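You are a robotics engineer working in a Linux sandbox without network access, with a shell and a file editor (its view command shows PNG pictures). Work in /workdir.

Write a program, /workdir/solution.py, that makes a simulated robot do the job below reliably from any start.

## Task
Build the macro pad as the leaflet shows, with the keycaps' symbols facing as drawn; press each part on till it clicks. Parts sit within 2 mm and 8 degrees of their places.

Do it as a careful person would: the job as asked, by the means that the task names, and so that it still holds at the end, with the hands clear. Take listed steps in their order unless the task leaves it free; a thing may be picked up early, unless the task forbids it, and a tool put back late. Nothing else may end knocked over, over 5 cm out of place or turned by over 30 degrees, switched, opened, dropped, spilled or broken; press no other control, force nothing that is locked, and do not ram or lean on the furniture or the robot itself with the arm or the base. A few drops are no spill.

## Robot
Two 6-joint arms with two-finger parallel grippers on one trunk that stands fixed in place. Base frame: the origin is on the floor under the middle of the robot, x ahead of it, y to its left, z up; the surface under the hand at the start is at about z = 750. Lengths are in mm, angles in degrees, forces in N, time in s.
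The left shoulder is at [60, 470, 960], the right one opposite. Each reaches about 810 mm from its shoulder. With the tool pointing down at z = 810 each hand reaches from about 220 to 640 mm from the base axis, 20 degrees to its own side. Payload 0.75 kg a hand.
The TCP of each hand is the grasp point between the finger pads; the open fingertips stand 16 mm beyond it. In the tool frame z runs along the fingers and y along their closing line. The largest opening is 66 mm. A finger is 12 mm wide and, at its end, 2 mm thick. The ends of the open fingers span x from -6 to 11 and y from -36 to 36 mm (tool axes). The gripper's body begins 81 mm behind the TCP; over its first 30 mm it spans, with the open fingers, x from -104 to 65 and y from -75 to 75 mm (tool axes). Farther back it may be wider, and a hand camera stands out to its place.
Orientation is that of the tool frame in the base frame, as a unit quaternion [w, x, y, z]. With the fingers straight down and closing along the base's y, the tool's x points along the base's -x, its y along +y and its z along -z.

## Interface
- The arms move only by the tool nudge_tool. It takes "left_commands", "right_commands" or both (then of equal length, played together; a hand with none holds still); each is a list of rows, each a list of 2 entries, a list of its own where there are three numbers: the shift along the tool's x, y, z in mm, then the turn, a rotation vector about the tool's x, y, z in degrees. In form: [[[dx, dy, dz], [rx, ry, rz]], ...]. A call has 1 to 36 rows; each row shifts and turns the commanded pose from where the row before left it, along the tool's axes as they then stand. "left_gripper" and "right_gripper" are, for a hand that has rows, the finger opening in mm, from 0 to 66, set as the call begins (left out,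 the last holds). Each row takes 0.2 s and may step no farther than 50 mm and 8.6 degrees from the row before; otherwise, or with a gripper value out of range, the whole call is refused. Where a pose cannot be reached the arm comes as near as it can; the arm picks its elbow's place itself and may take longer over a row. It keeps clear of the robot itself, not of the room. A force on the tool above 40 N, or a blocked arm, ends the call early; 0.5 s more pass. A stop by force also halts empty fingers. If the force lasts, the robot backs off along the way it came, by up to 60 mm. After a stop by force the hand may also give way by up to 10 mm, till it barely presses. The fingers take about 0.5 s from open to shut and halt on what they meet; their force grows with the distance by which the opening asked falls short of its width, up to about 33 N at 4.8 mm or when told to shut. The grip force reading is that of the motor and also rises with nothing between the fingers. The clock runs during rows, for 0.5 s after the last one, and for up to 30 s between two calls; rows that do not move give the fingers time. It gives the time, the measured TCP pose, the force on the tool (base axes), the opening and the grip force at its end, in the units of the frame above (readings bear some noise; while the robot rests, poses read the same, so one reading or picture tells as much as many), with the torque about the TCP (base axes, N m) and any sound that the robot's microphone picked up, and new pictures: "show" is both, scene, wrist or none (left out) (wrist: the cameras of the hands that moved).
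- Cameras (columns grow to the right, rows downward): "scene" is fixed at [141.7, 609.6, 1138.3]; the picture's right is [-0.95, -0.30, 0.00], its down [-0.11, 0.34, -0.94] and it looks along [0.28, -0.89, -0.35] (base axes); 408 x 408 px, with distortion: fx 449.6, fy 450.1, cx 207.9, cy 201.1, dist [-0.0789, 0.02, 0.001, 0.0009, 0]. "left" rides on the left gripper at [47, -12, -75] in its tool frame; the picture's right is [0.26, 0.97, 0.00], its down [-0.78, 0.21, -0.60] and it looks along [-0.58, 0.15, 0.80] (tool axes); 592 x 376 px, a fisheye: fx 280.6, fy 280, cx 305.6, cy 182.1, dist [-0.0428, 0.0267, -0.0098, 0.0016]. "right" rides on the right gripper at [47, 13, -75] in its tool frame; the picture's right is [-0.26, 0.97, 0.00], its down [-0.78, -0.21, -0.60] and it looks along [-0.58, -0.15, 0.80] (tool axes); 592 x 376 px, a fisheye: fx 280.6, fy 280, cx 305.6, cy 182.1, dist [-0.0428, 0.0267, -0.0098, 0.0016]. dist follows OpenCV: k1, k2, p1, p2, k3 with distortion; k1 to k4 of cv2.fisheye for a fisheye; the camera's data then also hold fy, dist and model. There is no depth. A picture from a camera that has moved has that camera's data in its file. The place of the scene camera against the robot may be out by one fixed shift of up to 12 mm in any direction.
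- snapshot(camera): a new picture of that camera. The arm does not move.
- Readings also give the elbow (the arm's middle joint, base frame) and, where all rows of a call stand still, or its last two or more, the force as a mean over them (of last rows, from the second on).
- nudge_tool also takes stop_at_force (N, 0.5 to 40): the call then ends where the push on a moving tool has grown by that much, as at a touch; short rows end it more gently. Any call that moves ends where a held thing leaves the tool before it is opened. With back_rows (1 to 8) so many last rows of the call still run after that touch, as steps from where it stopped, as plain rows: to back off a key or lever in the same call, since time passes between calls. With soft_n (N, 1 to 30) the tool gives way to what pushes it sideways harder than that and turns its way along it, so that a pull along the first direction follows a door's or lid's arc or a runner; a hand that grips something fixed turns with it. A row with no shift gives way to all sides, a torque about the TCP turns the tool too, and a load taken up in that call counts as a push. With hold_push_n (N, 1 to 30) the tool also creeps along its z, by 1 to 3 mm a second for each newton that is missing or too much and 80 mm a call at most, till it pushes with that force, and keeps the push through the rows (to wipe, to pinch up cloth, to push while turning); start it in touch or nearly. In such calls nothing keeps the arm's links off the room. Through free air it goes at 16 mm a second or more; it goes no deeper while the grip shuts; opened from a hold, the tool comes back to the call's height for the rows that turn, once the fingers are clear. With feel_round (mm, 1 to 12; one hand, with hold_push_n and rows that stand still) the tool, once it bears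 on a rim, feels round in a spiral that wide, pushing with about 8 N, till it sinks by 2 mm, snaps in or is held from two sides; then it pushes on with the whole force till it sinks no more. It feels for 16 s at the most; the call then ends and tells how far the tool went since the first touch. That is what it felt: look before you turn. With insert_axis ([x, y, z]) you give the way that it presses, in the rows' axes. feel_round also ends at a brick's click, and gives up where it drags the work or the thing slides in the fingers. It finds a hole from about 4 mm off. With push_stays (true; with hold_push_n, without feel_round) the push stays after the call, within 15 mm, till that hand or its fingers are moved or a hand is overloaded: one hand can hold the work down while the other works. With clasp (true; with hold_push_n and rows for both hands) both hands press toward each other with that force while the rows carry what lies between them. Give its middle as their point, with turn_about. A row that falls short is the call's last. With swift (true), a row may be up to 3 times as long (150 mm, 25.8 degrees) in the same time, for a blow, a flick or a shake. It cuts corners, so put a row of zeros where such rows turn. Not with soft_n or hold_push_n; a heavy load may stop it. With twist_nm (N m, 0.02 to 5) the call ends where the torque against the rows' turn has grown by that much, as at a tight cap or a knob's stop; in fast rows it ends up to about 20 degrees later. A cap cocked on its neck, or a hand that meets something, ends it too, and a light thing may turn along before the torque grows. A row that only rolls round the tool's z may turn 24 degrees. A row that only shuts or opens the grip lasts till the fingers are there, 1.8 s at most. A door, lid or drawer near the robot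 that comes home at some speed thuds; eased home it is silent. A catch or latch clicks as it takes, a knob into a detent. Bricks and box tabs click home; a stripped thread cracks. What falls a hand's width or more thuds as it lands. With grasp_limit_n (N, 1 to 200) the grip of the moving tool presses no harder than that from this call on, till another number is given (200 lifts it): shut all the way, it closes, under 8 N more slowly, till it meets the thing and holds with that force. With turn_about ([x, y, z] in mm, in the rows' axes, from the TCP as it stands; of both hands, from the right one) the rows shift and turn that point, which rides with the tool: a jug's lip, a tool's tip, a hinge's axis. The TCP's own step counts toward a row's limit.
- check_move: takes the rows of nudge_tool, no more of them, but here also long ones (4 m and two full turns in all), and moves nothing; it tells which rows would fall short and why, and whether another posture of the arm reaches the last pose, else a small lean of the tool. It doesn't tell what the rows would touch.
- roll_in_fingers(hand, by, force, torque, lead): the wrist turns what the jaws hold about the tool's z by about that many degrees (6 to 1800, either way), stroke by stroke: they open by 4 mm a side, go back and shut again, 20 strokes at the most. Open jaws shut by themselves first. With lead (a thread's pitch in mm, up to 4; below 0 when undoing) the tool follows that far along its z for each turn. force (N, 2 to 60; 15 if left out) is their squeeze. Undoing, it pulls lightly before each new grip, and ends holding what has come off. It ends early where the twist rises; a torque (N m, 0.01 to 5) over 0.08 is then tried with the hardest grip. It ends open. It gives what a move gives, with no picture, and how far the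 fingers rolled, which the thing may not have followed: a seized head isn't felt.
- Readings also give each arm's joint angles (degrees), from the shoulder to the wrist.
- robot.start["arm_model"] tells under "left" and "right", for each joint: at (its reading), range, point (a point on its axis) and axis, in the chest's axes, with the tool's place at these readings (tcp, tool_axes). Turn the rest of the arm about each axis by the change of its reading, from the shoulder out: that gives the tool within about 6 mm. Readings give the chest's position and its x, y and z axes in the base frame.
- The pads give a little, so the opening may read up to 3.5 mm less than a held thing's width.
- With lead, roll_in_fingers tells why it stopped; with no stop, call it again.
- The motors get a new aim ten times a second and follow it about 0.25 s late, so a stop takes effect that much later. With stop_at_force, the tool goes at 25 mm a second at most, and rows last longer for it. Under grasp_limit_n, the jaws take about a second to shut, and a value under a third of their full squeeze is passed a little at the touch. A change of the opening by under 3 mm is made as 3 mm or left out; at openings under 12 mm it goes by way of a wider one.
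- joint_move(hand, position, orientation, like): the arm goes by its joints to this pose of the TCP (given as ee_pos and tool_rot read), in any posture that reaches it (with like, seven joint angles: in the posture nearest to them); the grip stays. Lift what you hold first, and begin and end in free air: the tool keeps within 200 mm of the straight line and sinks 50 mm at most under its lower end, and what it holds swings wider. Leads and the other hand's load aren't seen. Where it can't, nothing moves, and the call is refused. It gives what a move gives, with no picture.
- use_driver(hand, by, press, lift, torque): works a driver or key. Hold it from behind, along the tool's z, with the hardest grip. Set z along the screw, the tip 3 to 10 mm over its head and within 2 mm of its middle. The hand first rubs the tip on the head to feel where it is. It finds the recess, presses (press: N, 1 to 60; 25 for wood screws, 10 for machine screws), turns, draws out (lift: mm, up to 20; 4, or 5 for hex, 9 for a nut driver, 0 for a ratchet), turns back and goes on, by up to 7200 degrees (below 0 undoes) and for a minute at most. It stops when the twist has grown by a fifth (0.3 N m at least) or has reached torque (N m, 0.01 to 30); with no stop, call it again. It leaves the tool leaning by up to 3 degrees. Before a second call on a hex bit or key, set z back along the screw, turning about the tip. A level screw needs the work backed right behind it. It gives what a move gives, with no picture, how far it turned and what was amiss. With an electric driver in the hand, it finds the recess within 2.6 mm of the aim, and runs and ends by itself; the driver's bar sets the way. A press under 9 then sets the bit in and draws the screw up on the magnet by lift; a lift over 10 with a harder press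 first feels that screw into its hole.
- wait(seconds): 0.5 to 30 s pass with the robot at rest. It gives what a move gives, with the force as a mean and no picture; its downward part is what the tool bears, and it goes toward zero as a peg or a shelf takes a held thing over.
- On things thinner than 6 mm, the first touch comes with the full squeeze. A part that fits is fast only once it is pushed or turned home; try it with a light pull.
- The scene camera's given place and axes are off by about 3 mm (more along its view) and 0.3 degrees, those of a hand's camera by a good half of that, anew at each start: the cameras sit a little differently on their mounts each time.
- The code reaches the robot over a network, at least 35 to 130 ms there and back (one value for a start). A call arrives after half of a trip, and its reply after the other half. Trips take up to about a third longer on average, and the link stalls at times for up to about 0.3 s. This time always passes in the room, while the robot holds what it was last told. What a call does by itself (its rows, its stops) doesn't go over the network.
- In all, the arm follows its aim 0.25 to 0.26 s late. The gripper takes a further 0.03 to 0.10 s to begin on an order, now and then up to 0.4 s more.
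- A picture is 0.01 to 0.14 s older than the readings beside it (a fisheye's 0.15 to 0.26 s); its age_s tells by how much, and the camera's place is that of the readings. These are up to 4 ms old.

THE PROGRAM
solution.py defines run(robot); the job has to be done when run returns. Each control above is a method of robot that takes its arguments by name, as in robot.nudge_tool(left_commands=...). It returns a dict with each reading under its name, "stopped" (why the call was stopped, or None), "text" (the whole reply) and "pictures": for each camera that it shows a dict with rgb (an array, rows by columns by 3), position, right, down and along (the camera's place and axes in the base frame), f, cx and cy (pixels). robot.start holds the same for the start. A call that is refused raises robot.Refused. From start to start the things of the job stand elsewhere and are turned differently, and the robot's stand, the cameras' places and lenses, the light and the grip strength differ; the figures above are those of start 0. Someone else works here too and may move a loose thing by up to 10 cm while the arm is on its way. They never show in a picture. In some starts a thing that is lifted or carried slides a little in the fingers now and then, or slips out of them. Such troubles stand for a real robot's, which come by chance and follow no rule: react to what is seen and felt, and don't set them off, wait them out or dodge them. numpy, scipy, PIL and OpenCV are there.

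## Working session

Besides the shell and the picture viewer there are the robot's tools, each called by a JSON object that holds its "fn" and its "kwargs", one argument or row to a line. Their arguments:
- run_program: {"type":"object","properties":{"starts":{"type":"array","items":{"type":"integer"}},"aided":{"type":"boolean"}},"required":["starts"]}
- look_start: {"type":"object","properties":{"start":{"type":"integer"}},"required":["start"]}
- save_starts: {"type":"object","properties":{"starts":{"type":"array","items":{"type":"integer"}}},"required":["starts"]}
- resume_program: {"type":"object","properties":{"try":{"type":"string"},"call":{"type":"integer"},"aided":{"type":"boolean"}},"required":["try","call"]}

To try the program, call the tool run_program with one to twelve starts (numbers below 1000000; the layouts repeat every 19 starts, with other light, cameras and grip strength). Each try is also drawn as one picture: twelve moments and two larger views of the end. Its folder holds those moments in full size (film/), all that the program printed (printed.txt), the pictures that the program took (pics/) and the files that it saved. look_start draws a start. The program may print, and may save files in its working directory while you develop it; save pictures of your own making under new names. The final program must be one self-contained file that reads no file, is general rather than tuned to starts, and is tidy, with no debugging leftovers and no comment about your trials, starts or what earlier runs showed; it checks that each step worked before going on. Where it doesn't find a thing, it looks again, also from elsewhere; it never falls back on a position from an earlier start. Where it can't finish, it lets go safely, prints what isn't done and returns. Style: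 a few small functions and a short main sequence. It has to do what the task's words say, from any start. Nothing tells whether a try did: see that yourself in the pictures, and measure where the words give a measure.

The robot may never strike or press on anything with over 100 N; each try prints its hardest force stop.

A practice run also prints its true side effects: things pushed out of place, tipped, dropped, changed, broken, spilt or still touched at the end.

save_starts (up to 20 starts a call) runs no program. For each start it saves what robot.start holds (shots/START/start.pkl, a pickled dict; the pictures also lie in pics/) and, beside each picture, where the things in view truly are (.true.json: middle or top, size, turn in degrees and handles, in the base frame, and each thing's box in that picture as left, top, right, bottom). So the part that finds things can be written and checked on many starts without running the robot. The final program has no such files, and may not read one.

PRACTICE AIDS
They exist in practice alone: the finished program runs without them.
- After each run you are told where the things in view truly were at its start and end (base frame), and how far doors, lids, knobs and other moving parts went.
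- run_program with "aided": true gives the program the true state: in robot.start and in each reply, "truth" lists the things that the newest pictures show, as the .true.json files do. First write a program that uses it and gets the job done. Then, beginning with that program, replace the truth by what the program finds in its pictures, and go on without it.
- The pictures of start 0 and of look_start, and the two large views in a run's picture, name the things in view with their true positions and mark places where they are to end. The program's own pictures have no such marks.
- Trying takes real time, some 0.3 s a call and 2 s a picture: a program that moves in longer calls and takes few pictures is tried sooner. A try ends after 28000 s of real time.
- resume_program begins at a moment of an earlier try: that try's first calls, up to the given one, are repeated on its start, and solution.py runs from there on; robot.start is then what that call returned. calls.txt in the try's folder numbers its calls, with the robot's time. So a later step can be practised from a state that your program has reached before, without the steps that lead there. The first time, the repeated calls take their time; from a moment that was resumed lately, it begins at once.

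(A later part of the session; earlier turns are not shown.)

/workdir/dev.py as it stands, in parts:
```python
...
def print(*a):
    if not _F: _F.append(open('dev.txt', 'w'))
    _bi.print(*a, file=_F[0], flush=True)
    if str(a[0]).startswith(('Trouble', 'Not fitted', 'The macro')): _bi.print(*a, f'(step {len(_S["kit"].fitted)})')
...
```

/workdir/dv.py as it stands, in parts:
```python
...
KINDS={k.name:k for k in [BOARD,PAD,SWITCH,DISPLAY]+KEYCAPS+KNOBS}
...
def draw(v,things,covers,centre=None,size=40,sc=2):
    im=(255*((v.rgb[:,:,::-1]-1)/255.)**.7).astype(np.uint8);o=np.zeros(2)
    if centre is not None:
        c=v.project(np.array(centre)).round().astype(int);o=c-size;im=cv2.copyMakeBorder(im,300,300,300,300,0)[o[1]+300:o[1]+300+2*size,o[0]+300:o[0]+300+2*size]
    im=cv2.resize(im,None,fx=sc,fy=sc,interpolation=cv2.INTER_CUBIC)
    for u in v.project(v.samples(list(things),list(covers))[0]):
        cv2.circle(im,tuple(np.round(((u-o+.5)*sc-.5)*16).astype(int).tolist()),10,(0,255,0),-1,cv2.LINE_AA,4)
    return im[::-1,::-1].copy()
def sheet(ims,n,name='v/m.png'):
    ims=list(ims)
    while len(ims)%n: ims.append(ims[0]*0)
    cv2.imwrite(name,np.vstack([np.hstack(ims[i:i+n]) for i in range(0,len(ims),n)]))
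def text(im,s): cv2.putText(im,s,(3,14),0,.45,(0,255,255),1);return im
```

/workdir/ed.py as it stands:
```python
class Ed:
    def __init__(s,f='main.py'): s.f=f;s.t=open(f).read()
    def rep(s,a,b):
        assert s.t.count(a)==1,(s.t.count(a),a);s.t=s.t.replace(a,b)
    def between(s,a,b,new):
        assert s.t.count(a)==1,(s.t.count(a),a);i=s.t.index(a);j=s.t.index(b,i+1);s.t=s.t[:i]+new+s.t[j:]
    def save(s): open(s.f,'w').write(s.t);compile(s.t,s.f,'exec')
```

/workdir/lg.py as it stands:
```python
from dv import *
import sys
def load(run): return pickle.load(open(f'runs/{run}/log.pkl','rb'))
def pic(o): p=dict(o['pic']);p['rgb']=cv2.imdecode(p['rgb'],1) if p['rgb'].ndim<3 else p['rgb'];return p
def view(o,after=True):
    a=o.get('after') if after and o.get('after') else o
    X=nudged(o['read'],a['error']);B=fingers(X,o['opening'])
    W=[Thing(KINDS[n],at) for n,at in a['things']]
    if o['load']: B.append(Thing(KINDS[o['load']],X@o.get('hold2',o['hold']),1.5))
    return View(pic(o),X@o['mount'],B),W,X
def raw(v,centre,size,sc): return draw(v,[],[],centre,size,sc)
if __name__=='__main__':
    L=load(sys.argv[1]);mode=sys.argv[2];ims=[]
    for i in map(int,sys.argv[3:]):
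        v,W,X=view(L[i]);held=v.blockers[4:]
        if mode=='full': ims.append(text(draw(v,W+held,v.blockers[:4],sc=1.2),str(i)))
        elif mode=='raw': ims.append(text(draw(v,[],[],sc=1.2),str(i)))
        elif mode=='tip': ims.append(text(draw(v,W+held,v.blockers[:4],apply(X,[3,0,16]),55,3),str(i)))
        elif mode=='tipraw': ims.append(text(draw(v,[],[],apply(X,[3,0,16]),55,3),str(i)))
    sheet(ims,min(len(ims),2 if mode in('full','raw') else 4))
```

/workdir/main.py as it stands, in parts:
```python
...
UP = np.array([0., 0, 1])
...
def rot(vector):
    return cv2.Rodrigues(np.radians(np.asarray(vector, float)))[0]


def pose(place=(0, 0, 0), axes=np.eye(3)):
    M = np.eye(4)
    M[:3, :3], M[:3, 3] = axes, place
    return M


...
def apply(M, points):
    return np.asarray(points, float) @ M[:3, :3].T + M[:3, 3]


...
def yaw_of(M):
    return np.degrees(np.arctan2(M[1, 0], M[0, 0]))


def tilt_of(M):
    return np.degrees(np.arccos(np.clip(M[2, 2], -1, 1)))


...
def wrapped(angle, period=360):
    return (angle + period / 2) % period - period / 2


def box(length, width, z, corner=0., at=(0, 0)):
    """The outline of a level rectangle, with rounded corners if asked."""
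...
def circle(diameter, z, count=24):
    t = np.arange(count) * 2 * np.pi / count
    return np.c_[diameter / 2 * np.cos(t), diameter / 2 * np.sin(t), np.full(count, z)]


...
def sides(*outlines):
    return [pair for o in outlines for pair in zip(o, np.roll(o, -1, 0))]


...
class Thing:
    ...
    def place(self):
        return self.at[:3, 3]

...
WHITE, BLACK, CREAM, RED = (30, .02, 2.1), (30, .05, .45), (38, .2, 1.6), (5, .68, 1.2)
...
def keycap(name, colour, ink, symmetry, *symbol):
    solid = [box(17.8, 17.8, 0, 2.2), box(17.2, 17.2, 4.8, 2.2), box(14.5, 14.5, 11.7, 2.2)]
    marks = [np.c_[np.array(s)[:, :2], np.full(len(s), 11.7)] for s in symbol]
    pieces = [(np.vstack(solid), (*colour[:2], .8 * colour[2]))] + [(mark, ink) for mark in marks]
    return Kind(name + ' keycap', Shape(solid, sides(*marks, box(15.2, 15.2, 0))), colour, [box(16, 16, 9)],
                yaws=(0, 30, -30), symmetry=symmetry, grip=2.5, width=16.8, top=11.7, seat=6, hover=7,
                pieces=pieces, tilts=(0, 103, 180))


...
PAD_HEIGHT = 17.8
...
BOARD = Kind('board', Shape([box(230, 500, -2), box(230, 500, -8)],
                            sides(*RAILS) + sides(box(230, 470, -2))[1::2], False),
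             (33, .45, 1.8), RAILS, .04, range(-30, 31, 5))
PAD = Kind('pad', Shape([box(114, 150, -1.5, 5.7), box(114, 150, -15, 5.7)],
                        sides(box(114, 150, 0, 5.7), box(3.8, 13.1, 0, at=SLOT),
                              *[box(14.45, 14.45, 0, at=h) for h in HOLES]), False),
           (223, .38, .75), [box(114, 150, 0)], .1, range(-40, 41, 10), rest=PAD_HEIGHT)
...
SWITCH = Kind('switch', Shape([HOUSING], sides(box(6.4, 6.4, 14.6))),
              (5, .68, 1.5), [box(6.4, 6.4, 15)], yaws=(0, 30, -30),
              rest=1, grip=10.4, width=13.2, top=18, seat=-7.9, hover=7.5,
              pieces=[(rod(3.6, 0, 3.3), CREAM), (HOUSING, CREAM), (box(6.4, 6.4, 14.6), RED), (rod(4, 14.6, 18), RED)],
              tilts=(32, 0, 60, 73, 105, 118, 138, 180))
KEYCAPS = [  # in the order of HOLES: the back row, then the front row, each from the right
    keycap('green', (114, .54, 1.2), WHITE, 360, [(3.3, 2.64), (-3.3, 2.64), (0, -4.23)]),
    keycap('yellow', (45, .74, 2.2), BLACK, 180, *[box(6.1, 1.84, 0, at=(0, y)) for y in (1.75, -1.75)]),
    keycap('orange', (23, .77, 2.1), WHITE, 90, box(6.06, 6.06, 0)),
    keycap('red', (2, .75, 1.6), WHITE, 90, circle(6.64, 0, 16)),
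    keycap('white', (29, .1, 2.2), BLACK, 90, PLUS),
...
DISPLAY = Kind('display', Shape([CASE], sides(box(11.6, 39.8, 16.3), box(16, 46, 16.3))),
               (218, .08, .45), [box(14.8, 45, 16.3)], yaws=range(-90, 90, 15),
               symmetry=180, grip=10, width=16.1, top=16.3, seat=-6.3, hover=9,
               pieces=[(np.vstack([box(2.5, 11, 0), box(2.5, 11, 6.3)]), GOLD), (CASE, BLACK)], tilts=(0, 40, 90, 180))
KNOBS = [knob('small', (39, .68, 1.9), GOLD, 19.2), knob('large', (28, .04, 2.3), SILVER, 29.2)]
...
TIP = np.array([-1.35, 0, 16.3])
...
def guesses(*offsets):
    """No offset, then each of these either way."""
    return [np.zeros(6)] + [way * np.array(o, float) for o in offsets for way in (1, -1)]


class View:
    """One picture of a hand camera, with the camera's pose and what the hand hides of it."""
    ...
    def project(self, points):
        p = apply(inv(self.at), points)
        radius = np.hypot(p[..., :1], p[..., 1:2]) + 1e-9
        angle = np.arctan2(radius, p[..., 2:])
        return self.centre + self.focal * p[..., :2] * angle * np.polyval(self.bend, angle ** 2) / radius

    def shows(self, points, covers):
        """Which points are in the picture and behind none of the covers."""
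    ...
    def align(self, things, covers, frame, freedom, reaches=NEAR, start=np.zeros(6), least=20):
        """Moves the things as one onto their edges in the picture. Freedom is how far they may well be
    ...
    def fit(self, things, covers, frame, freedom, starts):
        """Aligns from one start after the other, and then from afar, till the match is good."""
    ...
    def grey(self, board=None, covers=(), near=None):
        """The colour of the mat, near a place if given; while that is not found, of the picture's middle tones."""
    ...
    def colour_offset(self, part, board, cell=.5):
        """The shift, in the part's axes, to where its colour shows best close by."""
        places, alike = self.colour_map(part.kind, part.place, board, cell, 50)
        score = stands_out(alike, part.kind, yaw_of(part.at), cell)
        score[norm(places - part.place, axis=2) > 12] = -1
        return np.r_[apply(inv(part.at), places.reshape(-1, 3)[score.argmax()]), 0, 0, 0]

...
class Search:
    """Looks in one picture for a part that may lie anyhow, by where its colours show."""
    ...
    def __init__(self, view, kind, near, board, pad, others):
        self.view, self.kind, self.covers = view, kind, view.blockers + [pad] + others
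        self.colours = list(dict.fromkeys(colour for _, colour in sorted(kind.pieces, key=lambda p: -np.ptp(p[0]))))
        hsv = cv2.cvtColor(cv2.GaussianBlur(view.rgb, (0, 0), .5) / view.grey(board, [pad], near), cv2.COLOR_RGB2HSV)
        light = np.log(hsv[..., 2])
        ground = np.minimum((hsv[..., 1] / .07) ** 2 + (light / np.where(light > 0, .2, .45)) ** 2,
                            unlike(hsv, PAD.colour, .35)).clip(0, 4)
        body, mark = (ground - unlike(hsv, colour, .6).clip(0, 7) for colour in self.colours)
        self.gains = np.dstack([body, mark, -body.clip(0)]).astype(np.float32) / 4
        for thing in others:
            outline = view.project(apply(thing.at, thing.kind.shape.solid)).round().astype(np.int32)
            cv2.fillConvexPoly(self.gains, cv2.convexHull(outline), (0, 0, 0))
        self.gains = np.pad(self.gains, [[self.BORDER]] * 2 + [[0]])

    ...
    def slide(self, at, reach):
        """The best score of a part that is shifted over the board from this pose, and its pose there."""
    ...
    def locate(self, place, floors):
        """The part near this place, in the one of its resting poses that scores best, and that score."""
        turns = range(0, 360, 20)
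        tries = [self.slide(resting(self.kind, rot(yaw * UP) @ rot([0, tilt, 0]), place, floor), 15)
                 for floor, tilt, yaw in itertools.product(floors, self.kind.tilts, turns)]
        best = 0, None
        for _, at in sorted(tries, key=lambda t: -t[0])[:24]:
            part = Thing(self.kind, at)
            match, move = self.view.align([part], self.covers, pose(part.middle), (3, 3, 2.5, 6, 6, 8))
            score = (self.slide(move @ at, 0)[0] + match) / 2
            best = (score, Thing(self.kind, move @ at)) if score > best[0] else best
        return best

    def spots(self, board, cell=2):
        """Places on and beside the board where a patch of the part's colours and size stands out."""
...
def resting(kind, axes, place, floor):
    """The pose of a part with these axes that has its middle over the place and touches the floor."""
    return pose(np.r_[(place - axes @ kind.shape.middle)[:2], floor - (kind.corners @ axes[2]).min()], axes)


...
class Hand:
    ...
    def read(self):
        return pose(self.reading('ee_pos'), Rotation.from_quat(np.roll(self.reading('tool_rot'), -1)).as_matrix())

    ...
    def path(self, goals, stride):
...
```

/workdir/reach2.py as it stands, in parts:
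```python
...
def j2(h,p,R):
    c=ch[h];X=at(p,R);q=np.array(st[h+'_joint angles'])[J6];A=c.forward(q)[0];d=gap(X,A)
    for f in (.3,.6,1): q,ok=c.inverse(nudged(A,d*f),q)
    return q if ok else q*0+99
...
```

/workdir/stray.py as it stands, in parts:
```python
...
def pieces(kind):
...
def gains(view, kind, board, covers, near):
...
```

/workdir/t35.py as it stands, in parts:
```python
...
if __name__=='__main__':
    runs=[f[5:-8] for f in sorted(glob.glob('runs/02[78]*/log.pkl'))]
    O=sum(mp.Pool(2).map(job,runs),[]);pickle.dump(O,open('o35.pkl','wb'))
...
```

View /workdir/v/m.png

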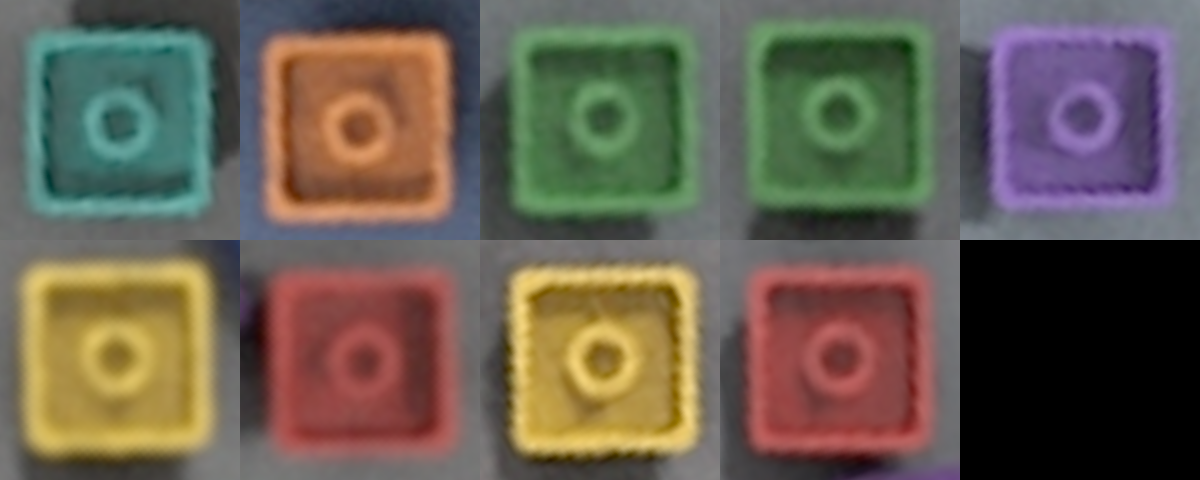

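```bash
cd /workdir; cat > t52.py <<'E'
from lg import *
import multiprocessing as mp
D=[o for o in pickle.load(open('drops.pkl','rb')) if o['tag'].split()[0] in('over','low','high') and o['ok']]
def job(a):
    o,zf,under=a
    v,W,X=view(o);kind=KINDS[o['tag'].split(' ',1)[1]];t=o['t']
    if not v.shows(o['c']+np.r_[np.eye(3),-np.eye(3)]*10,v.blockers).all(): return None
    if kind in KEYCAPS:
        marks=[p for p,c in kind.pieces[1:]]
        kind.shape.lines=np.reshape(sides(*marks,*[[],[circle(7,0,12)],[box(15,15,0),circle(7,0,12)]][under]),(-1,2,3))
    fl=W[0].place[2]-PAD_HEIGHT;z=t['centre'][2];floors=[fl+17.8] if z>778 else [fl-8] if z<760 else [fl]
    S=Search(v,kind,o['c'],W[-1],W[0],W[1:-1])
    tries=[S.slide(resting(kind,rot(yaw*UP)@rot([0,tilt,0]),o['c'],f),15) for f,tilt,yaw in itertools.product(floors,kind.tilts,range(0,360,20))]
    out=[]
    for _,at in sorted(tries,key=lambda t:-t[0])[:24]:
        p=Thing(kind,at);q,mv=v.align([p],S.covers,pose(p.middle),(3,3,zf,6,6,8));at=mv@at
        bad=abs(tilt_of(at)-t['tilt'])>14 or (t['tilt']<5 and abs(wrapped(yaw_of(at)-90-t['yaw'],kind.symmetry))>10)
        out.append((S.slide(at,0)[0],S.slide(at,1.2)[0],q,bad,abs(tilt_of(at)-t['tilt'])))
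    return o['tag'].split()[0],kind is SWITCH,o['id'],np.array(out)
if __name__=='__main__':
  with mp.Pool(2) as P:
    for zf,under,sw in [(.7,0,0),(.7,1,0),(.7,2,0),(.7,0,1),(2,0,1)]:
        R=[r for r in P.map(job,[(o,zf,under) for o in D if ('switch' in o['tag'])==sw]) if r]
        for col in (0,1):
          for w in (.2,.5,1):
            line=f'zf{zf} under{under} sw{sw} col{col} w{w}: '
            for tag in('over','low','high'):
                M=[];ids=[];E=[]
                for r in R:
                    if r[0]!=tag: continue
                    A=r[3];s=A[:,col]+w*A[:,2];m=max(s[A[:,3]==0],default=0)-max(s[A[:,3]==1],default=0);M.append(m);E.append(A[s.argmax(),4])
                    if m<0: ids.append(r[2])
                line+=f'{tag} {len(ids)}/{len(M)} lo{np.sort(M)[:3].round(2) if tag=="over" else ""} e{np.median(E):.1f} '
            print(line,flush=True)
E
timeout 570 python t52.py
```

```text
zf0.7 under0 sw0 col0 w0.2: over 0/21 lo[0.01 0.05 0.05] e2.6 low 1/18 lo e2.2 high 0/21 lo e2.1 
zf0.7 under0 sw0 col0 w0.5: over 1/21 lo[-0.    0.01  0.01] e2.7 low 1/18 lo e2.4 high 2/21 lo e2.1 
zf0.7 under0 sw0 col0 w1: over 5/21 lo[-0.13 -0.08 -0.04] e2.9 low 1/18 lo e2.4 high 5/21 lo e2.3 
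zf0.7 under0 sw0 col1 w0.2: over 0/21 lo[0.03 0.05 0.07] e2.6 low 1/18 lo e2.2 high 0/21 lo e2.1 
zf0.7 under0 sw0 col1 w0.5: over 2/21 lo[-0.02 -0.02  0.04] e2.7 low 1/18 lo e2.4 high 3/21 lo e2.3 
zf0.7 under0 sw0 col1 w1: over 3/21 lo[-0.13 -0.11 -0.05] e2.8 low 1/18 lo e2.4 high 5/21 lo e2.5 
zf0.7 under1 sw0 col0 w0.2: over 0/21 lo[0.04 0.05 0.05] e2.7 low 1/18 lo e2.1 high 0/21 lo e2.1 
zf0.7 under1 sw0 col0 w0.5: over 1/21 lo[-0.01  0.    0.04] e2.7 low 1/18 lo e2.0 high 1/21 lo e2.3 
zf0.7 under1 sw0 col0 w1: over 2/21 lo[-0.11 -0.06  0.01] e2.7 low 1/18 lo e2.1 high 2/21 lo e2.3 
zf0.7 under1 sw0 col1 w0.2: over 0/21 lo[0.03 0.03 0.05] e2.7 low 1/18 lo e2.1 high 0/21 lo e2.2 
zf0.7 under1 sw0 col1 w0.5: over 2/21 lo[-0.05 -0.02  0.06] e2.7 low 1/18 lo e2.1 high 2/21 lo e2.3 
zf0.7 under1 sw0 col1 w1: over 2/21 lo[-0.16 -0.08  0.01] e2.7 low 1/18 lo e2.1 high 4/21 lo e2.3 
zf0.7 under2 sw0 col0 w0.2: over 0/21 lo[0.03 0.04 0.09] e2.4 low 1/18 lo e1.9 high 0/21 lo e2.1 
zf0.7 under2 sw0 col0 w0.5: over 0/21 lo[0.01 0.03 0.12] e2.3 low 1/18 lo e1.9 high 0/21 lo e2.1 
zf0.7 under2 sw0 col0 w1: over 1/21 lo[-0.06  0.02  0.06] e2.4 low 1/18 lo e1.9 high 2/21 lo e2.1 
zf0.7 under2 sw0 col1 w0.2: over 0/21 lo[0.   0.04 0.06] e2.4 low 1/18 lo e1.9 high 1/21 lo e2.3 
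zf0.7 under2 sw0 col1 w0.5: over 0/21 lo[0.02 0.02 0.08] e2.4 low 1/18 lo e1.9 high 1/21 lo e2.3 
zf0.7 under2 sw0 col1 w1: over 2/21 lo[-0.04 -0.02  0.04] e2.4 low 1/18 lo e1.9 high 3/21 lo e2.1 
zf0.7 under0 sw1 col0 w0.2: over 1/31 lo[-0.04  0.01  0.01] e1.4 low 9/30 lo e2.4 high 0/26 lo e1.6 
zf0.7 under0 sw1 col0 w0.5: over 1/31 lo[-0.08  0.    0.02] e1.4 low 10/30 lo e2.4 high 0/26 lo e1.4 
zf0.7 under0 sw1 col0 w1: over 1/31 lo[-0.15  0.    0.07] e1.6 low 9/30 lo e2.4 high 0/26 lo e1.4 
zf0.7 under0 sw1 col1 w0.2: over 1/31 lo[-0.06  0.01  0.01] e1.4 low 10/30 lo e2.4 high 0/26 lo e1.5 
zf0.7 under0 sw1 col1 w0.5: over 1/31 lo[-0.08  0.    0.04] e1.4 low 10/30 lo e2.4 high 0/26 lo e1.4 
zf0.7 under0 sw1 col1 w1: over 1/31 lo[-0.15  0.    0.08] e1.6 low 9/30 lo e2.4 high 0/26 lo e1.4 
zf2 under0 sw1 col0 w0.2: over 2/31 lo[-0.05 -0.    0.01] e2.8 low 11/30 lo e4.2 high 1/26 lo e1.6 
zf2 under0 sw1 col0 w0.5: over 2/31 lo[-0.1  -0.    0.03] e2.0 low 11/30 lo e3.5 high 1/26 lo e1.6 
zf2 under0 sw1 col0 w1: over 1/31 lo[-0.2   0.03  0.07] e1.4 low 10/30 lo e3.5 high 1/26 lo e1.6 
zf2 under0 sw1 col1 w0.2: over 2/31 lo[-0.07 -0.    0.02] e2.8 low 12/30 lo e5.9 high 1/26 lo e1.6 
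zf2 under0 sw1 col1 w0.5: over 1/31 lo[-0.1   0.02  0.03] e2.0 low 9/30 lo e3.4 high 0/26 lo e1.6 
zf2 under0 sw1 col1 w1: over 1/31 lo[-0.2   0.06  0.07] e1.4 low 9/30 lo e3.5 high 1/26 lo e1.6 
```

```bash
cd /workdir; python - <<'E'
s=open('t52.py').read()
s=s.replace("o,zf,under=a","o,k,under=a;zf=.7").replace("    tries=[S.slide","    S.gains[...,1]=S.gains[...,0]+k*(S.gains[...,1]-S.gains[...,0])\n    tries=[S.slide")
s=s.replace("[(.7,0,0),(.7,1,0),(.7,2,0),(.7,0,1),(2,0,1)]","[(2,2,0),(3,2,0),(2,0,1),(3,0,1)]").replace("for col in (0,1)","for col in (0,)").replace("('over','low','high') and","('over','high') and").replace("for tag in('over','low','high')","for tag in('over','high')").replace('if tag=="over" else ""','').replace("{len(ids)}/","{ids}/").replace("(.2,.5,1)","(.3,.6,1)")
open('t52.py','w').write(s)
E
timeout 570 python t52.py
```

```text
zf2 under2 sw0 col0 w0.3: over []/21 lo[0.02 0.03 0.13] e2.4 high []/21 lo[0.02 0.05 0.07] e2.1 
zf2 under2 sw0 col0 w0.6: over []/21 lo[0.   0.03 0.11] e2.7 high ['18:22']/21 lo[-0.    0.03  0.04] e2.1 
zf2 under2 sw0 col0 w1: over ['6:26']/21 lo[-0.02  0.06  0.08] e2.4 high ['18:22', '6:17']/21 lo[-0.03 -0.01  0.02] e2.1 
zf3 under2 sw0 col0 w0.3: over []/21 lo[0.02 0.03 0.13] e2.4 high []/21 lo[0.02 0.05 0.07] e2.1 
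zf3 under2 sw0 col0 w0.6: over []/21 lo[0.   0.03 0.11] e2.7 high ['18:22']/21 lo[-0.    0.03  0.04] e2.1 
zf3 under2 sw0 col0 w1: over ['6:26']/21 lo[-0.02  0.06  0.08] e2.4 high ['18:22', '6:17']/21 lo[-0.03 -0.01  0.02] e2.1 
zf2 under0 sw1 col0 w0.3: over ['18:49', '25:40', '37:20']/31 lo[-0.08 -0.   -0.  ] e1.6 high []/26 lo[0.01 0.01 0.02] e1.5 
zf2 under0 sw1 col0 w0.6: over ['37:20']/31 lo[-0.1   0.01  0.02] e1.6 high []/26 lo[0.02 0.02 0.03] e1.5 
zf2 under0 sw1 col0 w1: over ['37:20']/31 lo[-0.15  0.05  0.06] e1.6 high []/26 lo[0.02 0.03 0.03] e1.4 
zf3 under0 sw1 col0 w0.3: over ['18:49', '25:40', '25:47', '26:47', '37:20']/31 lo[-0.12 -0.03 -0.02] e1.6 high ['18:39', '25:39']/26 lo[-0.89 -0.01  0.01] e1.7 
zf3 under0 sw1 col0 w0.6: over ['18:49', '26:47', '37:20']/31 lo[-0.14 -0.01 -0.01] e1.6 high ['18:39', '25:39']/26 lo[-1.16 -0.01  0.03] e1.5 
zf3 under0 sw1 col0 w1: over ['26:47', '37:20', '6:34']/31 lo[-0.17 -0.02 -0.01] e1.6 high ['25:39']/26 lo[-1.53  0.01  0.04] e1.6 
```

```bash
cd /workdir; python - <<'E'
from ed import Ed
e=Ed('main.py')
e.rep("sides(*marks, box(15.2, 15.2, 0))), colour, [box(16, 16, 9)],","sides(*marks, *underside)), colour, [box(16, 16, 9)],")
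e.rep("    pieces = [(np.vstack(solid),","    underside = [box(15, 15, 0), circle(7, 0, 12)]\n    pieces = [(np.vstack(solid),")
e.rep("np.dstack([body, mark, -body.clip(0)])","np.dstack([body, 1.5 * mark - .5 * body, -body.clip(0)])")
e.rep("(3, 3, 2.5, 6, 6, 8))","(3, 3, .7, 6, 6, 8))")
e.rep("(self.slide(move @ at, 0)[0] + match) / 2","(2 * self.slide(move @ at, 0)[0] + match) / 3")
e.save()
E
cat > t53.py <<'E'
# nominal pick looks: locate from the first (high) look, and regression of the tracking fit
from lg import *
import os,collections,multiprocessing as mp
def looks(run):
    L=load(run);out=[]
    for i,o in enumerate(L):
        if o['load'] or not o.get('after') or o.get('tag') or o['opening']>50 or o['opening']<15: continue
        v,W,X=view(o);tip=apply(X,TIP)
        parts=[t for t in W[1+o['fitted']:] if t.kind not in(BOARD,PAD)]
        if not parts: continue
        p=min(parts,key=lambda t:norm((t.place-tip)[:2]))
        if norm((p.place-tip)[:2])>14 or abs(o['opening']-p.kind.width-11)>1.5: continue
        out.append((run,i,o,W.index(p),tip[2]-p.place[2]))
    return out
def job(a):
    run,i,o,k,h=a;v,W,X=view(o);p=W[k];others=[t for t in W[1:-1] if t is not p]
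    S=Search(v,p.kind,p.place,W[-1],W[0],others);s,q=S.locate(p.place,[W[0].place[2]-PAD_HEIGHT])
    dy=wrapped(yaw_of(q.at)-yaw_of(p.at),p.kind.symmetry or 1)
    return run,i,p.kind.name,s,tilt_of(q.at),dy,q.place-p.place
if __name__=='__main__':
    runs=[os.path.basename(r) for r in sorted(glob.glob('runs/03[25]*')+glob.glob('runs/02[78]*')) if os.path.exists(r+'/log.pkl')]
    A=[]
    for r in runs:
        try: A+=looks(r)
        except Exception as e: print(r,repr(e))
    pickle.dump(A,open('picks.pkl','wb'))
    H=[a for a in A if a[4]>45];print(len(A),len(H))
    by=collections.defaultdict(list)
    for a in H: by[a[2]['after']['things'][a[3]][0]].append(a)
    H=[a for k,l in by.items() for a in l[::max(1,len(l)//25)]]
    with mp.Pool(2) as P: R=P.map(job,H)
    for k in by:
        r=[x for x in R if x[2]==k];bad=[x for x in r if x[4]>12 or abs(x[5])>10]
        print(k,len(r),'score',np.percentile([x[3] for x in r],[0,20,50]).round(2),'tilt',np.percentile([x[4] for x in r],[50,90]).round(1),'bad',[(x[0],x[1],round(x[4]),round(x[5])) for x in bad][:6])
E
timeout 570 python t53.py
```

```text
1260 355multiprocessing.pool.RemoteTraceback: 
"""
Traceback (most recent call last):
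  File "/workdir/t53.py", line 18, in job
    dy=wrapped(yaw_of(q.at)-yaw_of(p.at),p.kind.symmetry or 1)
                      ^^^^
AttributeError: 'NoneType' object has no attribute 'at'
"""

The above exception was the direct cause of the following exception:

Traceback (most recent call last):
  File "/workdir/t53.py", line 31, in <module>
    with mp.Pool(2) as P: R=P.map(job,H)
                            ~~~~~^^^^^^^
AttributeError: 'NoneType' object has no attribute 'at'
```

```bash
cd /workdir; sed -i 's/        best = 0, None\n        for _, at in sorted/X/' main.py; python - <<'E'
from ed import Ed
e=Ed('main.py')
e.between("        best = 0, None\n        for _, at in sorted(tries","    def spots(",'''        found = []
        for _, at in sorted(tries, key=lambda t: -t[0])[:24]:
            part = Thing(self.kind, at)
            match, move = self.view.align([part], self.covers, pose(part.middle), (3, 3, .7, 6, 6, 8))
            found.append(((2 * self.slide(move @ at, 0)[0] + match) / 3, Thing(self.kind, move @ at)))
        return max(found, key=lambda f: f[0])

''')
e.save()
E
timeout 570 python t53.py
```

```text
1260 355
display 20 score [0.36 0.45 0.51] tilt [37.1 44.3] bad [('027_start19', 7, 33, -1), ('027_start25', 13, 38, -1), ('027_start25', 60, 39, -4), ('027_start26', 173, 44, -81), ('027_start27', 16, 37, -2), ('027_start32', 304, 21, -1)]
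small knob 17 score [-0.05  0.05  0.62] tilt [3.  5.7] bad []
large knob 16 score [0.89 0.94 0.98] tilt [2.4 6. ] bad []
switch 27 score [0.92 0.98 1.02] tilt [0.9 2.1] bad []
green keycap 16 score [0.83 0.85 0.86] tilt [2.3 2.7] bad []
yellow keycap 18 score [0.66 0.71 0.72] tilt [  3.  109.1] bad [('027_start19', 178, 109, 1), ('027_start20', 76, 114, -85), ('027_start22', 188, 109, -3), ('027_start32', 198, 109, -3), ('027_start32', 234, 109, -1), ('035_start6', 13, 109, 1)]
orange keycap 12 score [0.83 0.84 0.86] tilt [2.9 3.3] bad []
red keycap 14 score [0.84 0.85 0.87] tilt [2.7 3.5] bad []
purple keycap 10 score [0.82 0.86 0.89] tilt [2.2 3. ] bad []
blue keycap 20 score [0.79 0.83 0.84] tilt [2.5 3.1] bad []
teal keycap 23 score [0.86 0.89 0.9 ] tilt [3.  3.5] bad []
white keycap 4 score [0.72 0.74 0.76] tilt [1.  2.7] bad []
```

```bash
cd /workdir; cat > t54.py <<'E'
from lg import *
A=pickle.load(open('picks.pkl','rb'));ims=[]
for name in sys.argv[1:]:
    H=[a for a in A if a[4]>45 and name in a[2]['after']['things'][a[3]][0]]
    for run,i,o,k,h in H[::max(1,len(H)//6)][:6]:
        v,W,X=view(o);p=W[k];others=[t for t in W[1:-1] if t is not p]
        S=Search(v,p.kind,p.place,W[-1],W[0],others);s,q=S.locate(p.place,[W[0].place[2]-PAD_HEIGHT])
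        sz=50 if name=='display' else 25;sc=100/sz
        ims.append(text(draw(v,[q],v.blockers,p.middle,sz,sc),f'{s:.2f} t{tilt_of(q.at):.0f}'))
        ims.append(draw(v,[],[],p.middle,sz,sc))
        g=S.gains[200:-200,200:-200]
        vv=View(dict(pic(o),rgb=(np.dstack([g[...,1],g[...,0],g[...,0]])*70+128).clip(0,254)),v.at);ims.append(draw(vv,[],[],p.middle,sz,sc))
        u=v.project(apply(p.at,[[0,0,p.kind.top],[0,1.75,p.kind.top],[4.5,0,p.kind.top],[7,0,p.kind.top]])).round().astype(int)
        print(name,cv2.cvtColor((v.rgb[u[:,1],u[:,0]]/v.grey(W[-1],[W[0]],p.place))[None],cv2.COLOR_RGB2HSV)[0].round(2).tolist())
sheet(ims,9)
E
python t54.py display yellow small white | sed 's/\([0-9]\.[0-9][0-9]\)[0-9]*/\1/g'
```

```text
display [[204.52, 0.28, 0.37], [207.49, 0.25, 0.37], [214.58, 0.25, 0.37], [39.31, 0.05, 0.75]]
display [[173.91, 0.10, 0.47], [95.43, 0.07, 0.49], [48.45, 0.09, 0.82], [21.82, 0.14, 0.93]]
display [[300.0, 0.01, 0.58], [300.0, 0.01, 0.58], [261.0, 0.05, 0.56], [43.27, 0.07, 0.56]]
display [[233.88, 0.17, 0.40], [225.0, 0.17, 0.41], [216.75, 0.18, 0.40], [354.63, 0.05, 0.81]]
display [[220.05, 0.18, 0.43], [210.21, 0.15, 0.43], [220.07, 0.18, 0.43], [19.94, 0.03, 0.75]]
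display [[13.65, 0.05, 0.62], [240.0, 0.02, 0.62], [60.0, 0.00, 0.60], [33.84, 0.09, 0.64]]
yellow [[43.81, 0.56, 2.18], [41.74, 0.63, 0.77], [45.77, 0.79, 2.25], [44.25, 0.77, 1.90]]
yellow [[43.79, 0.56, 2.10], [43.65, 0.68, 0.56], [45.31, 0.80, 2.16], [44.97, 0.73, 0.74]]
yellow [[49.95, 0.52, 1.75], [45.40, 0.58, 0.82], [47.75, 0.74, 2.05], [47.00, 0.75, 1.98]]
yellow [[45.06, 0.54, 2.25], [43.47, 0.49, 0.68], [45.83, 0.76, 2.13], [44.68, 0.75, 1.99]]
yellow [[43.70, 0.56, 1.97], [40.95, 0.60, 1.05], [44.88, 0.76, 2.19], [44.81, 0.75, 1.94]]
yellow [[47.13, 0.52, 1.91], [41.54, 0.63, 0.79], [45.52, 0.79, 2.11], [45.27, 0.75, 1.87]]
small [[45.15, 0.55, 2.47], [46.15, 0.52, 2.5], [43.29, 0.58, 2.46], [42.33, 0.60, 2.43]]
small [[37.45, 0.68, 1.75], [36.06, 0.69, 1.79], [36.27, 0.69, 1.76], [36.79, 0.70, 1.77]]
small [[44.18, 0.46, 1.86], [43.84, 0.41, 2.24], [20.63, 0.23, 0.41], [10.43, 0.09, 0.43]]
small [[47.38, 0.50, 2.42], [49.84, 0.46, 2.40], [44.52, 0.55, 2.40], [44.58, 0.56, 2.36]]
small [[37.25, 0.72, 1.77], [37.56, 0.73, 1.79], [37.56, 0.73, 1.79], [37.70, 0.74, 1.92]]
small [[44.16, 0.56, 2.42], [45.91, 0.54, 2.45], [42.68, 0.61, 2.42], [40.97, 0.62, 2.36]]
white [[10.84, 0.05, 0.57], [25.43, 0.11, 0.56], [27.77, 0.11, 2.29], [27.20, 0.11, 1.95]]
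white [[331.72, 0.02, 0.61], [304.35, 0.05, 0.43], [18.04, 0.11, 2.26], [24.67, 0.14, 1.83]]
white [[1.65, 0.02, 0.55], [33.83, 0.07, 0.93], [31.29, 0.11, 2.15], [30.81, 0.11, 2.00]]
white [[24.01, 0.07, 0.66], [36.77, 0.09, 0.89], [28.20, 0.10, 2.25], [27.26, 0.11, 1.87]]
```

View /workdir/v/m.png

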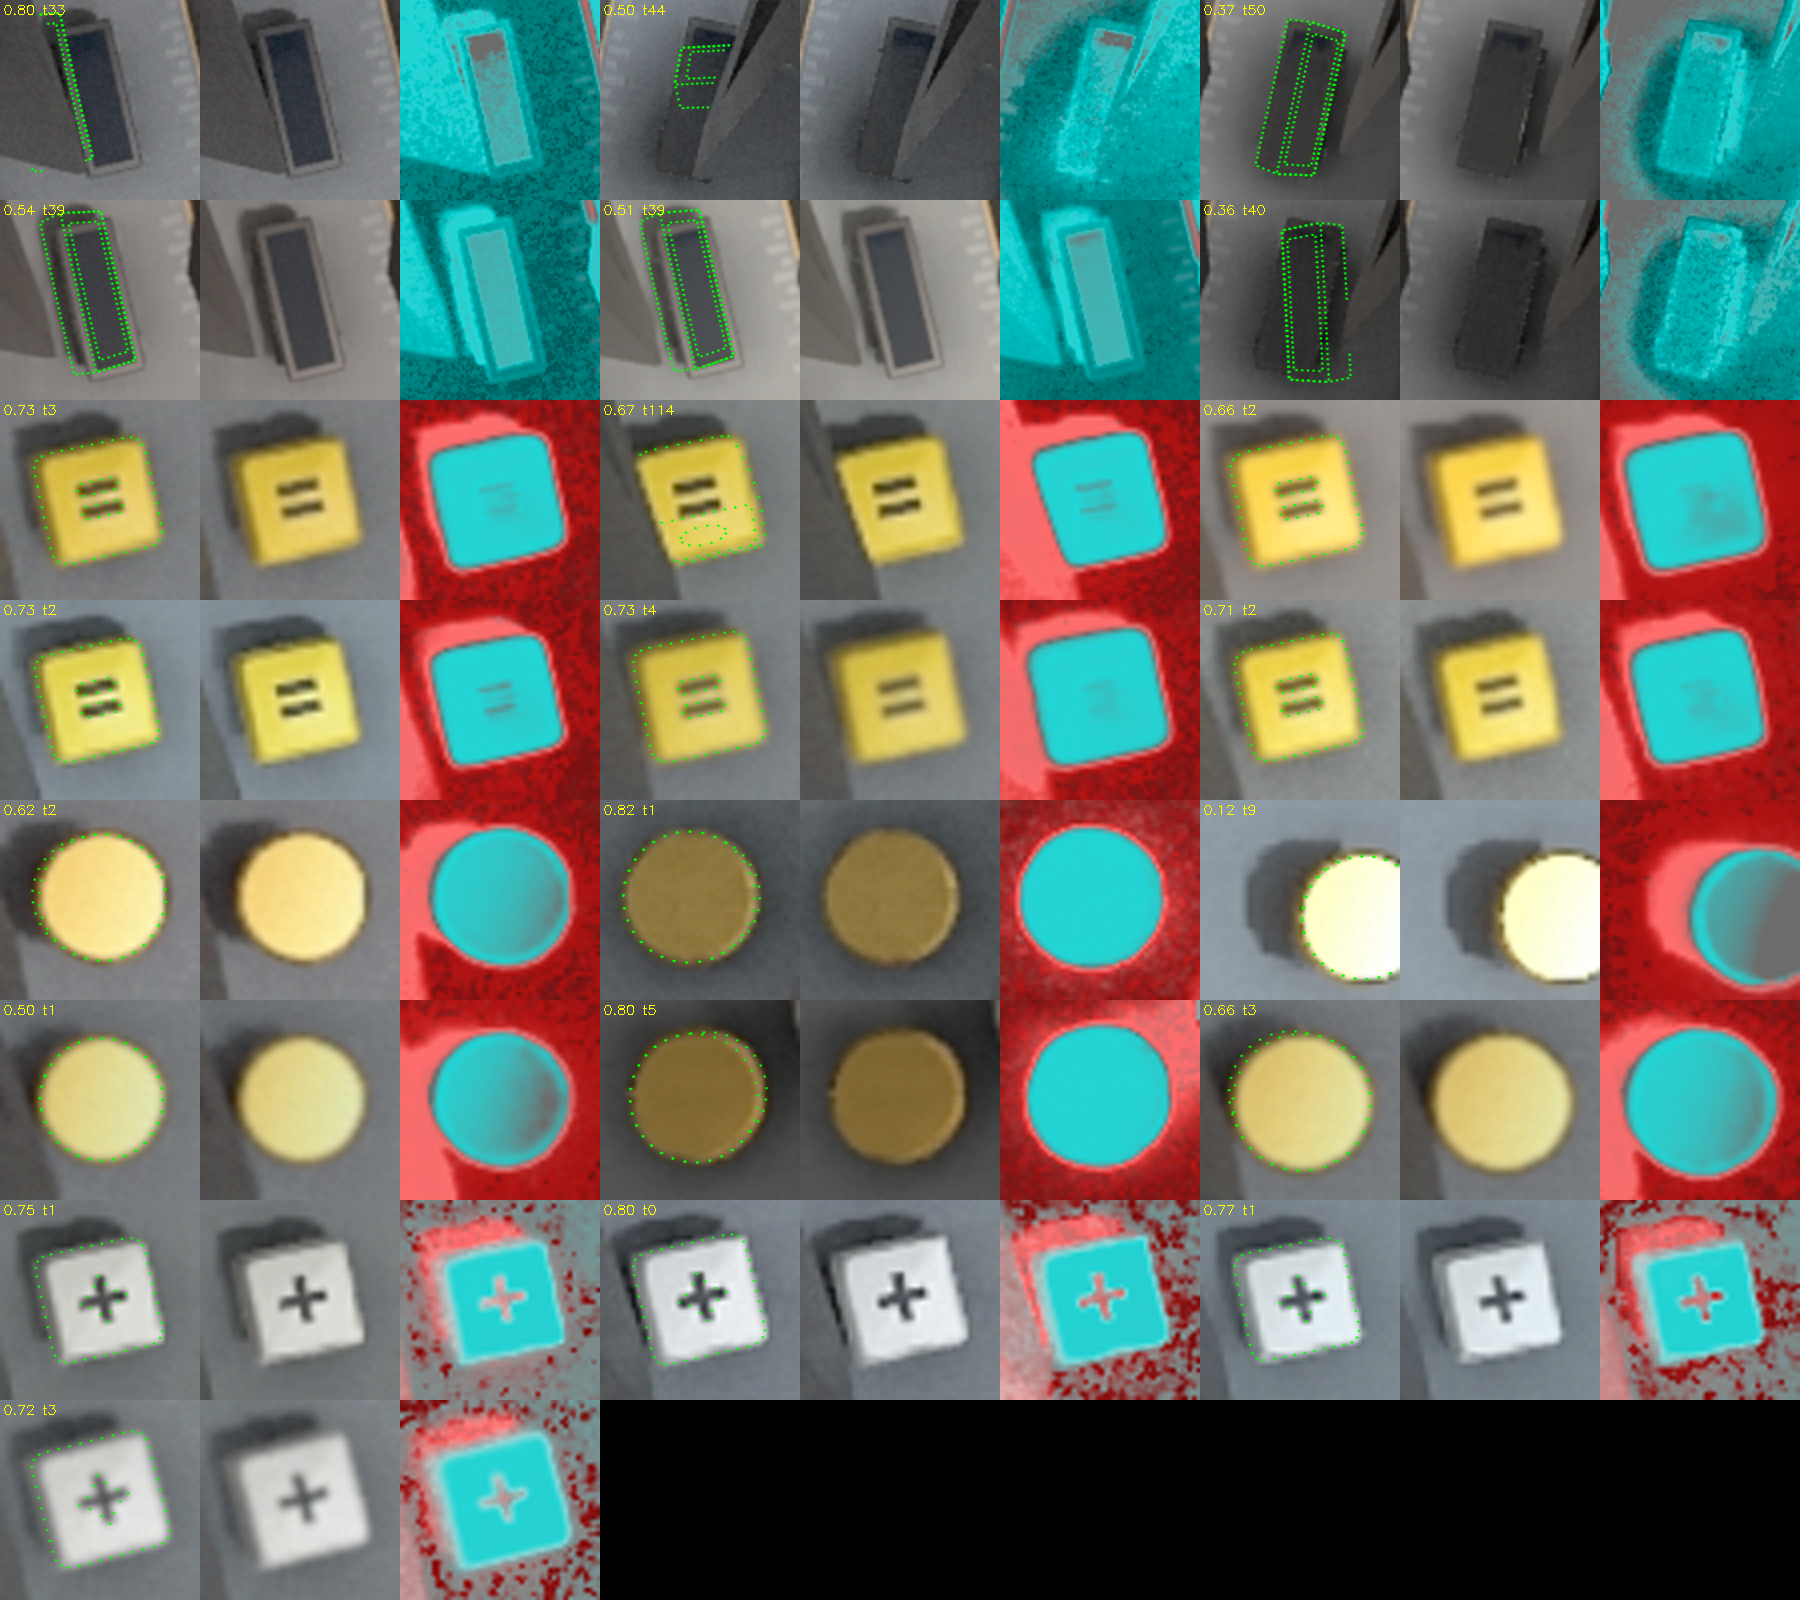

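```bash
cd /workdir; python - <<'E'
from ed import Ed
e=Ed('main.py')
e.rep("keycap('yellow', (45, .74, 2.2), BLACK,","keycap('yellow', (45, .74, 2.2), (43, .58, .6),")
e.rep("        self.gains = np.dstack([body,","        body[(view.rgb.max(2) > 248) & (kind in KNOBS)] = 4     # glare\n        self.gains = np.dstack([body,")
e.save()
E
cat > t55.py <<'E'
from lg import *
import main_v5 as old, multiprocessing as mp, collections
OK={k.name:k for k in [old.BOARD,old.PAD,old.SWITCH,old.DISPLAY]+old.KEYCAPS+old.KNOBS}
def job(a):
    run,i,o,k,h=a;v,W,X=view(o);p=Thing(W[k].kind,o['things'][k][1]);kind=p.kind
    others=[t for j,t in enumerate(W) if j!=k];rise=4 if kind in KNOBS else 1 if kind is SWITCH else .01
    g=guesses([3,0,0,0,0,0],[0,3,0,0,0,0]);s=g if kind is DISPLAY else [v.colour_offset(p,W[-1])]
    fr=(3,3,rise,.01,.01,6)
    q0,m0=v.fit([Thing(OK[kind.name],p.at)],v.blockers+others,p.at,fr,s)
    q1,m1=v.fit([p],v.blockers+others,p.at,fr,s)
    at=Search(v,kind,p.place,W[-1],W[0],others[1:-1]).slide(p.at,12)[1]
    q2,m2=v.fit([p],v.blockers+others,p.at,fr,[np.r_[apply(inv(p.at),at[:3,3]),0,0,0]]+(g if kind is DISPLAY else []))
    return kind.name,h,q0,q1,q2,apply(m1,p.place)-apply(m0,p.place),apply(m2,p.place)-apply(m0,p.place),run,i
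if __name__=='__main__':
    A=pickle.load(open('picks.pkl','rb'))
    with mp.Pool(2) as P: R=P.map(job,A)
    by=collections.defaultdict(list)
    for r in R: by[('cap' if 'cap' in r[0] and 'white' not in r[0] else r[0],r[1]>45)].append(r)
    for k,r in sorted(by.items()):
        Q=np.array([x[2:5] for x in r]);d1,d2=(np.array([x[j] for x in r]) for j in(5,6))
        print(k,len(r),'q med',np.median(Q,0),'p5',np.percentile(Q,5,axis=0),'d1',np.median(d1,0),(norm(d1,axis=1)>.7).sum(),'d2',np.median(d2,0),(norm(d2,axis=1)>.7).sum(),(norm(d2,axis=1)>3).sum())
E
timeout 570 python t55.py
```

```text
('cap', np.False_) 243 q med [0.77 0.77 0.77] p5 [0.63 0.63 0.64] d1 [0. 0. 0.] 0 d2 [0. 0. 0.] 0 0
('cap', np.True_) 113 q med [0.92 0.92 0.92] p5 [0.76 0.76 0.78] d1 [0. 0. 0.] 0 d2 [0. 0. 0.] 0 0
('display', np.False_) 39 q med [0.84 0.74 0.74] p5 [0.62 0.61 0.63] d1 [-0.02  0.01 -0.  ] 0 d2 [-0.02  0.01 -0.  ] 1 0
('display', np.True_) 20 q med [0.77 0.72 0.72] p5 [0.54 0.53 0.53] d1 [-0.05  0.04 -0.  ] 0 d2 [-0.03  0.   -0.  ] 3 3
('large knob', np.False_) 31 q med [0.94 0.94 0.94] p5 [0.48 0.48 0.4 ] d1 [0. 0. 0.] 0 d2 [0. 0. 0.] 1 1
('large knob', np.True_) 16 q med [0.97 0.97 0.97] p5 [0.92 0.92 0.92] d1 [0. 0. 0.] 0 d2 [0. 0. 0.] 0 0
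('small knob', np.False_) 39 q med [0.94 0.94 0.95] p5 [0.76 0.76 0.77] d1 [0. 0. 0.] 0 d2 [ 0.   -0.    0.01] 10 5
('small knob', np.True_) 17 q med [1. 1. 1.] p5 [0.84 0.84 0.84] d1 [0. 0. 0.] 0 d2 [ 0.   -0.    0.03] 0 0
('switch', np.False_) 543 q med [0.92 0.92 0.92] p5 [0.78 0.78 0.79] d1 [0. 0. 0.] 0 d2 [0. 0. 0.] 6 4
('switch', np.True_) 185 q med [0.96 0.96 0.96] p5 [0.85 0.85 0.84] d1 [0. 0. 0.] 0 d2 [0. 0. 0.] 0 0
('white keycap', np.False_) 10 q med [0.81 0.81 0.81] p5 [0.75 0.75 0.73] d1 [0. 0. 0.] 0 d2 [-0.  0.  0.] 0 0
('white keycap', np.True_) 4 q med [0.77 0.77 0.73] p5 [0.64 0.64 0.63] d1 [0. 0. 0.] 0 d2 [ 0.   -0.01  0.  ] 0 0
```

```bash
cd /workdir; cat > t56.py <<'E'
from t55 import *
A=[a for a in pickle.load(open('picks.pkl','rb')) if a[4]<45 and a[2]['after']['things'][a[3]][0] in('switch','small knob')]
with mp.Pool(2) as P: R=P.map(job,A)
ims=[]
for a,r in zip(A,R):
    if norm(r[6])>2:
        run,i,o,k,h=a;v,W,X=view(o);p=Thing(W[k].kind,o['things'][k][1])
        print(run,i,round(h),np.round(r[2:5],2),r[6].round(1))
        others=[t for j,t in enumerate(W) if j!=k];S=Search(v,p.kind,p.place,W[-1],W[0],others[1:-1])
        ims.append(draw(v,[W[k]],v.blockers,p.middle,66,1.5));g=S.gains[200:-200,200:-200]
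        vv=View(dict(pic(o),rgb=(np.dstack([g[...,1],g[...,0],g[...,0]])*70+128).clip(0,254)),v.at);ims.append(draw(vv,[Thing(p.kind,S.slide(p.at,12)[1])],[],p.middle,66,1.5))
sheet(ims,8)
E
timeout 570 python t56.py
```

```text
027_start19 16 5 [0.93 0.93 1.  ] [-0.7 -0.1 -3.5]
027_start19 18 3 [0.85 0.85 1.  ] [-0.6 -0.  -3.6]
027_start27 44 23 [0.94 0.94 0.83] [-0.9 -0.1 -4.5]
027_start35 168 33 [0.32 0.32 0.3 ] [ 4.9  1.6 -0.5]
028_start41 60 9 [0.82 0.82 0.78] [-2.6  0.1 -0.3]
028_start41 63 7 [0.75 0.75 0.79] [-2.5  0.1  0.6]
032_start25 18 13 [0.76 0.76 1.  ] [-0.8  0.6 -3.7]
035_start37 8 22 [0.84 0.84 0.9 ] [-0.7 -0.2 -2.2]
035_start37 10 4 [0.95 0.95 0.89] [ 0.1 -0.1 -2.8]
035_start37 13 2 [0.  0.  0.6] [ 1.  -2.7 -3.3]
035_start37 32 11 [0.42 0.42 0.36] [ 2.8 -7.7  0.3]
035_start37 33 11 [0.54 0.54 0.47] [ 4.5 -3.6 -0.2]
035_start37 34 13 [0.2  0.2  0.54] [3.4 3.2 0.1]
```

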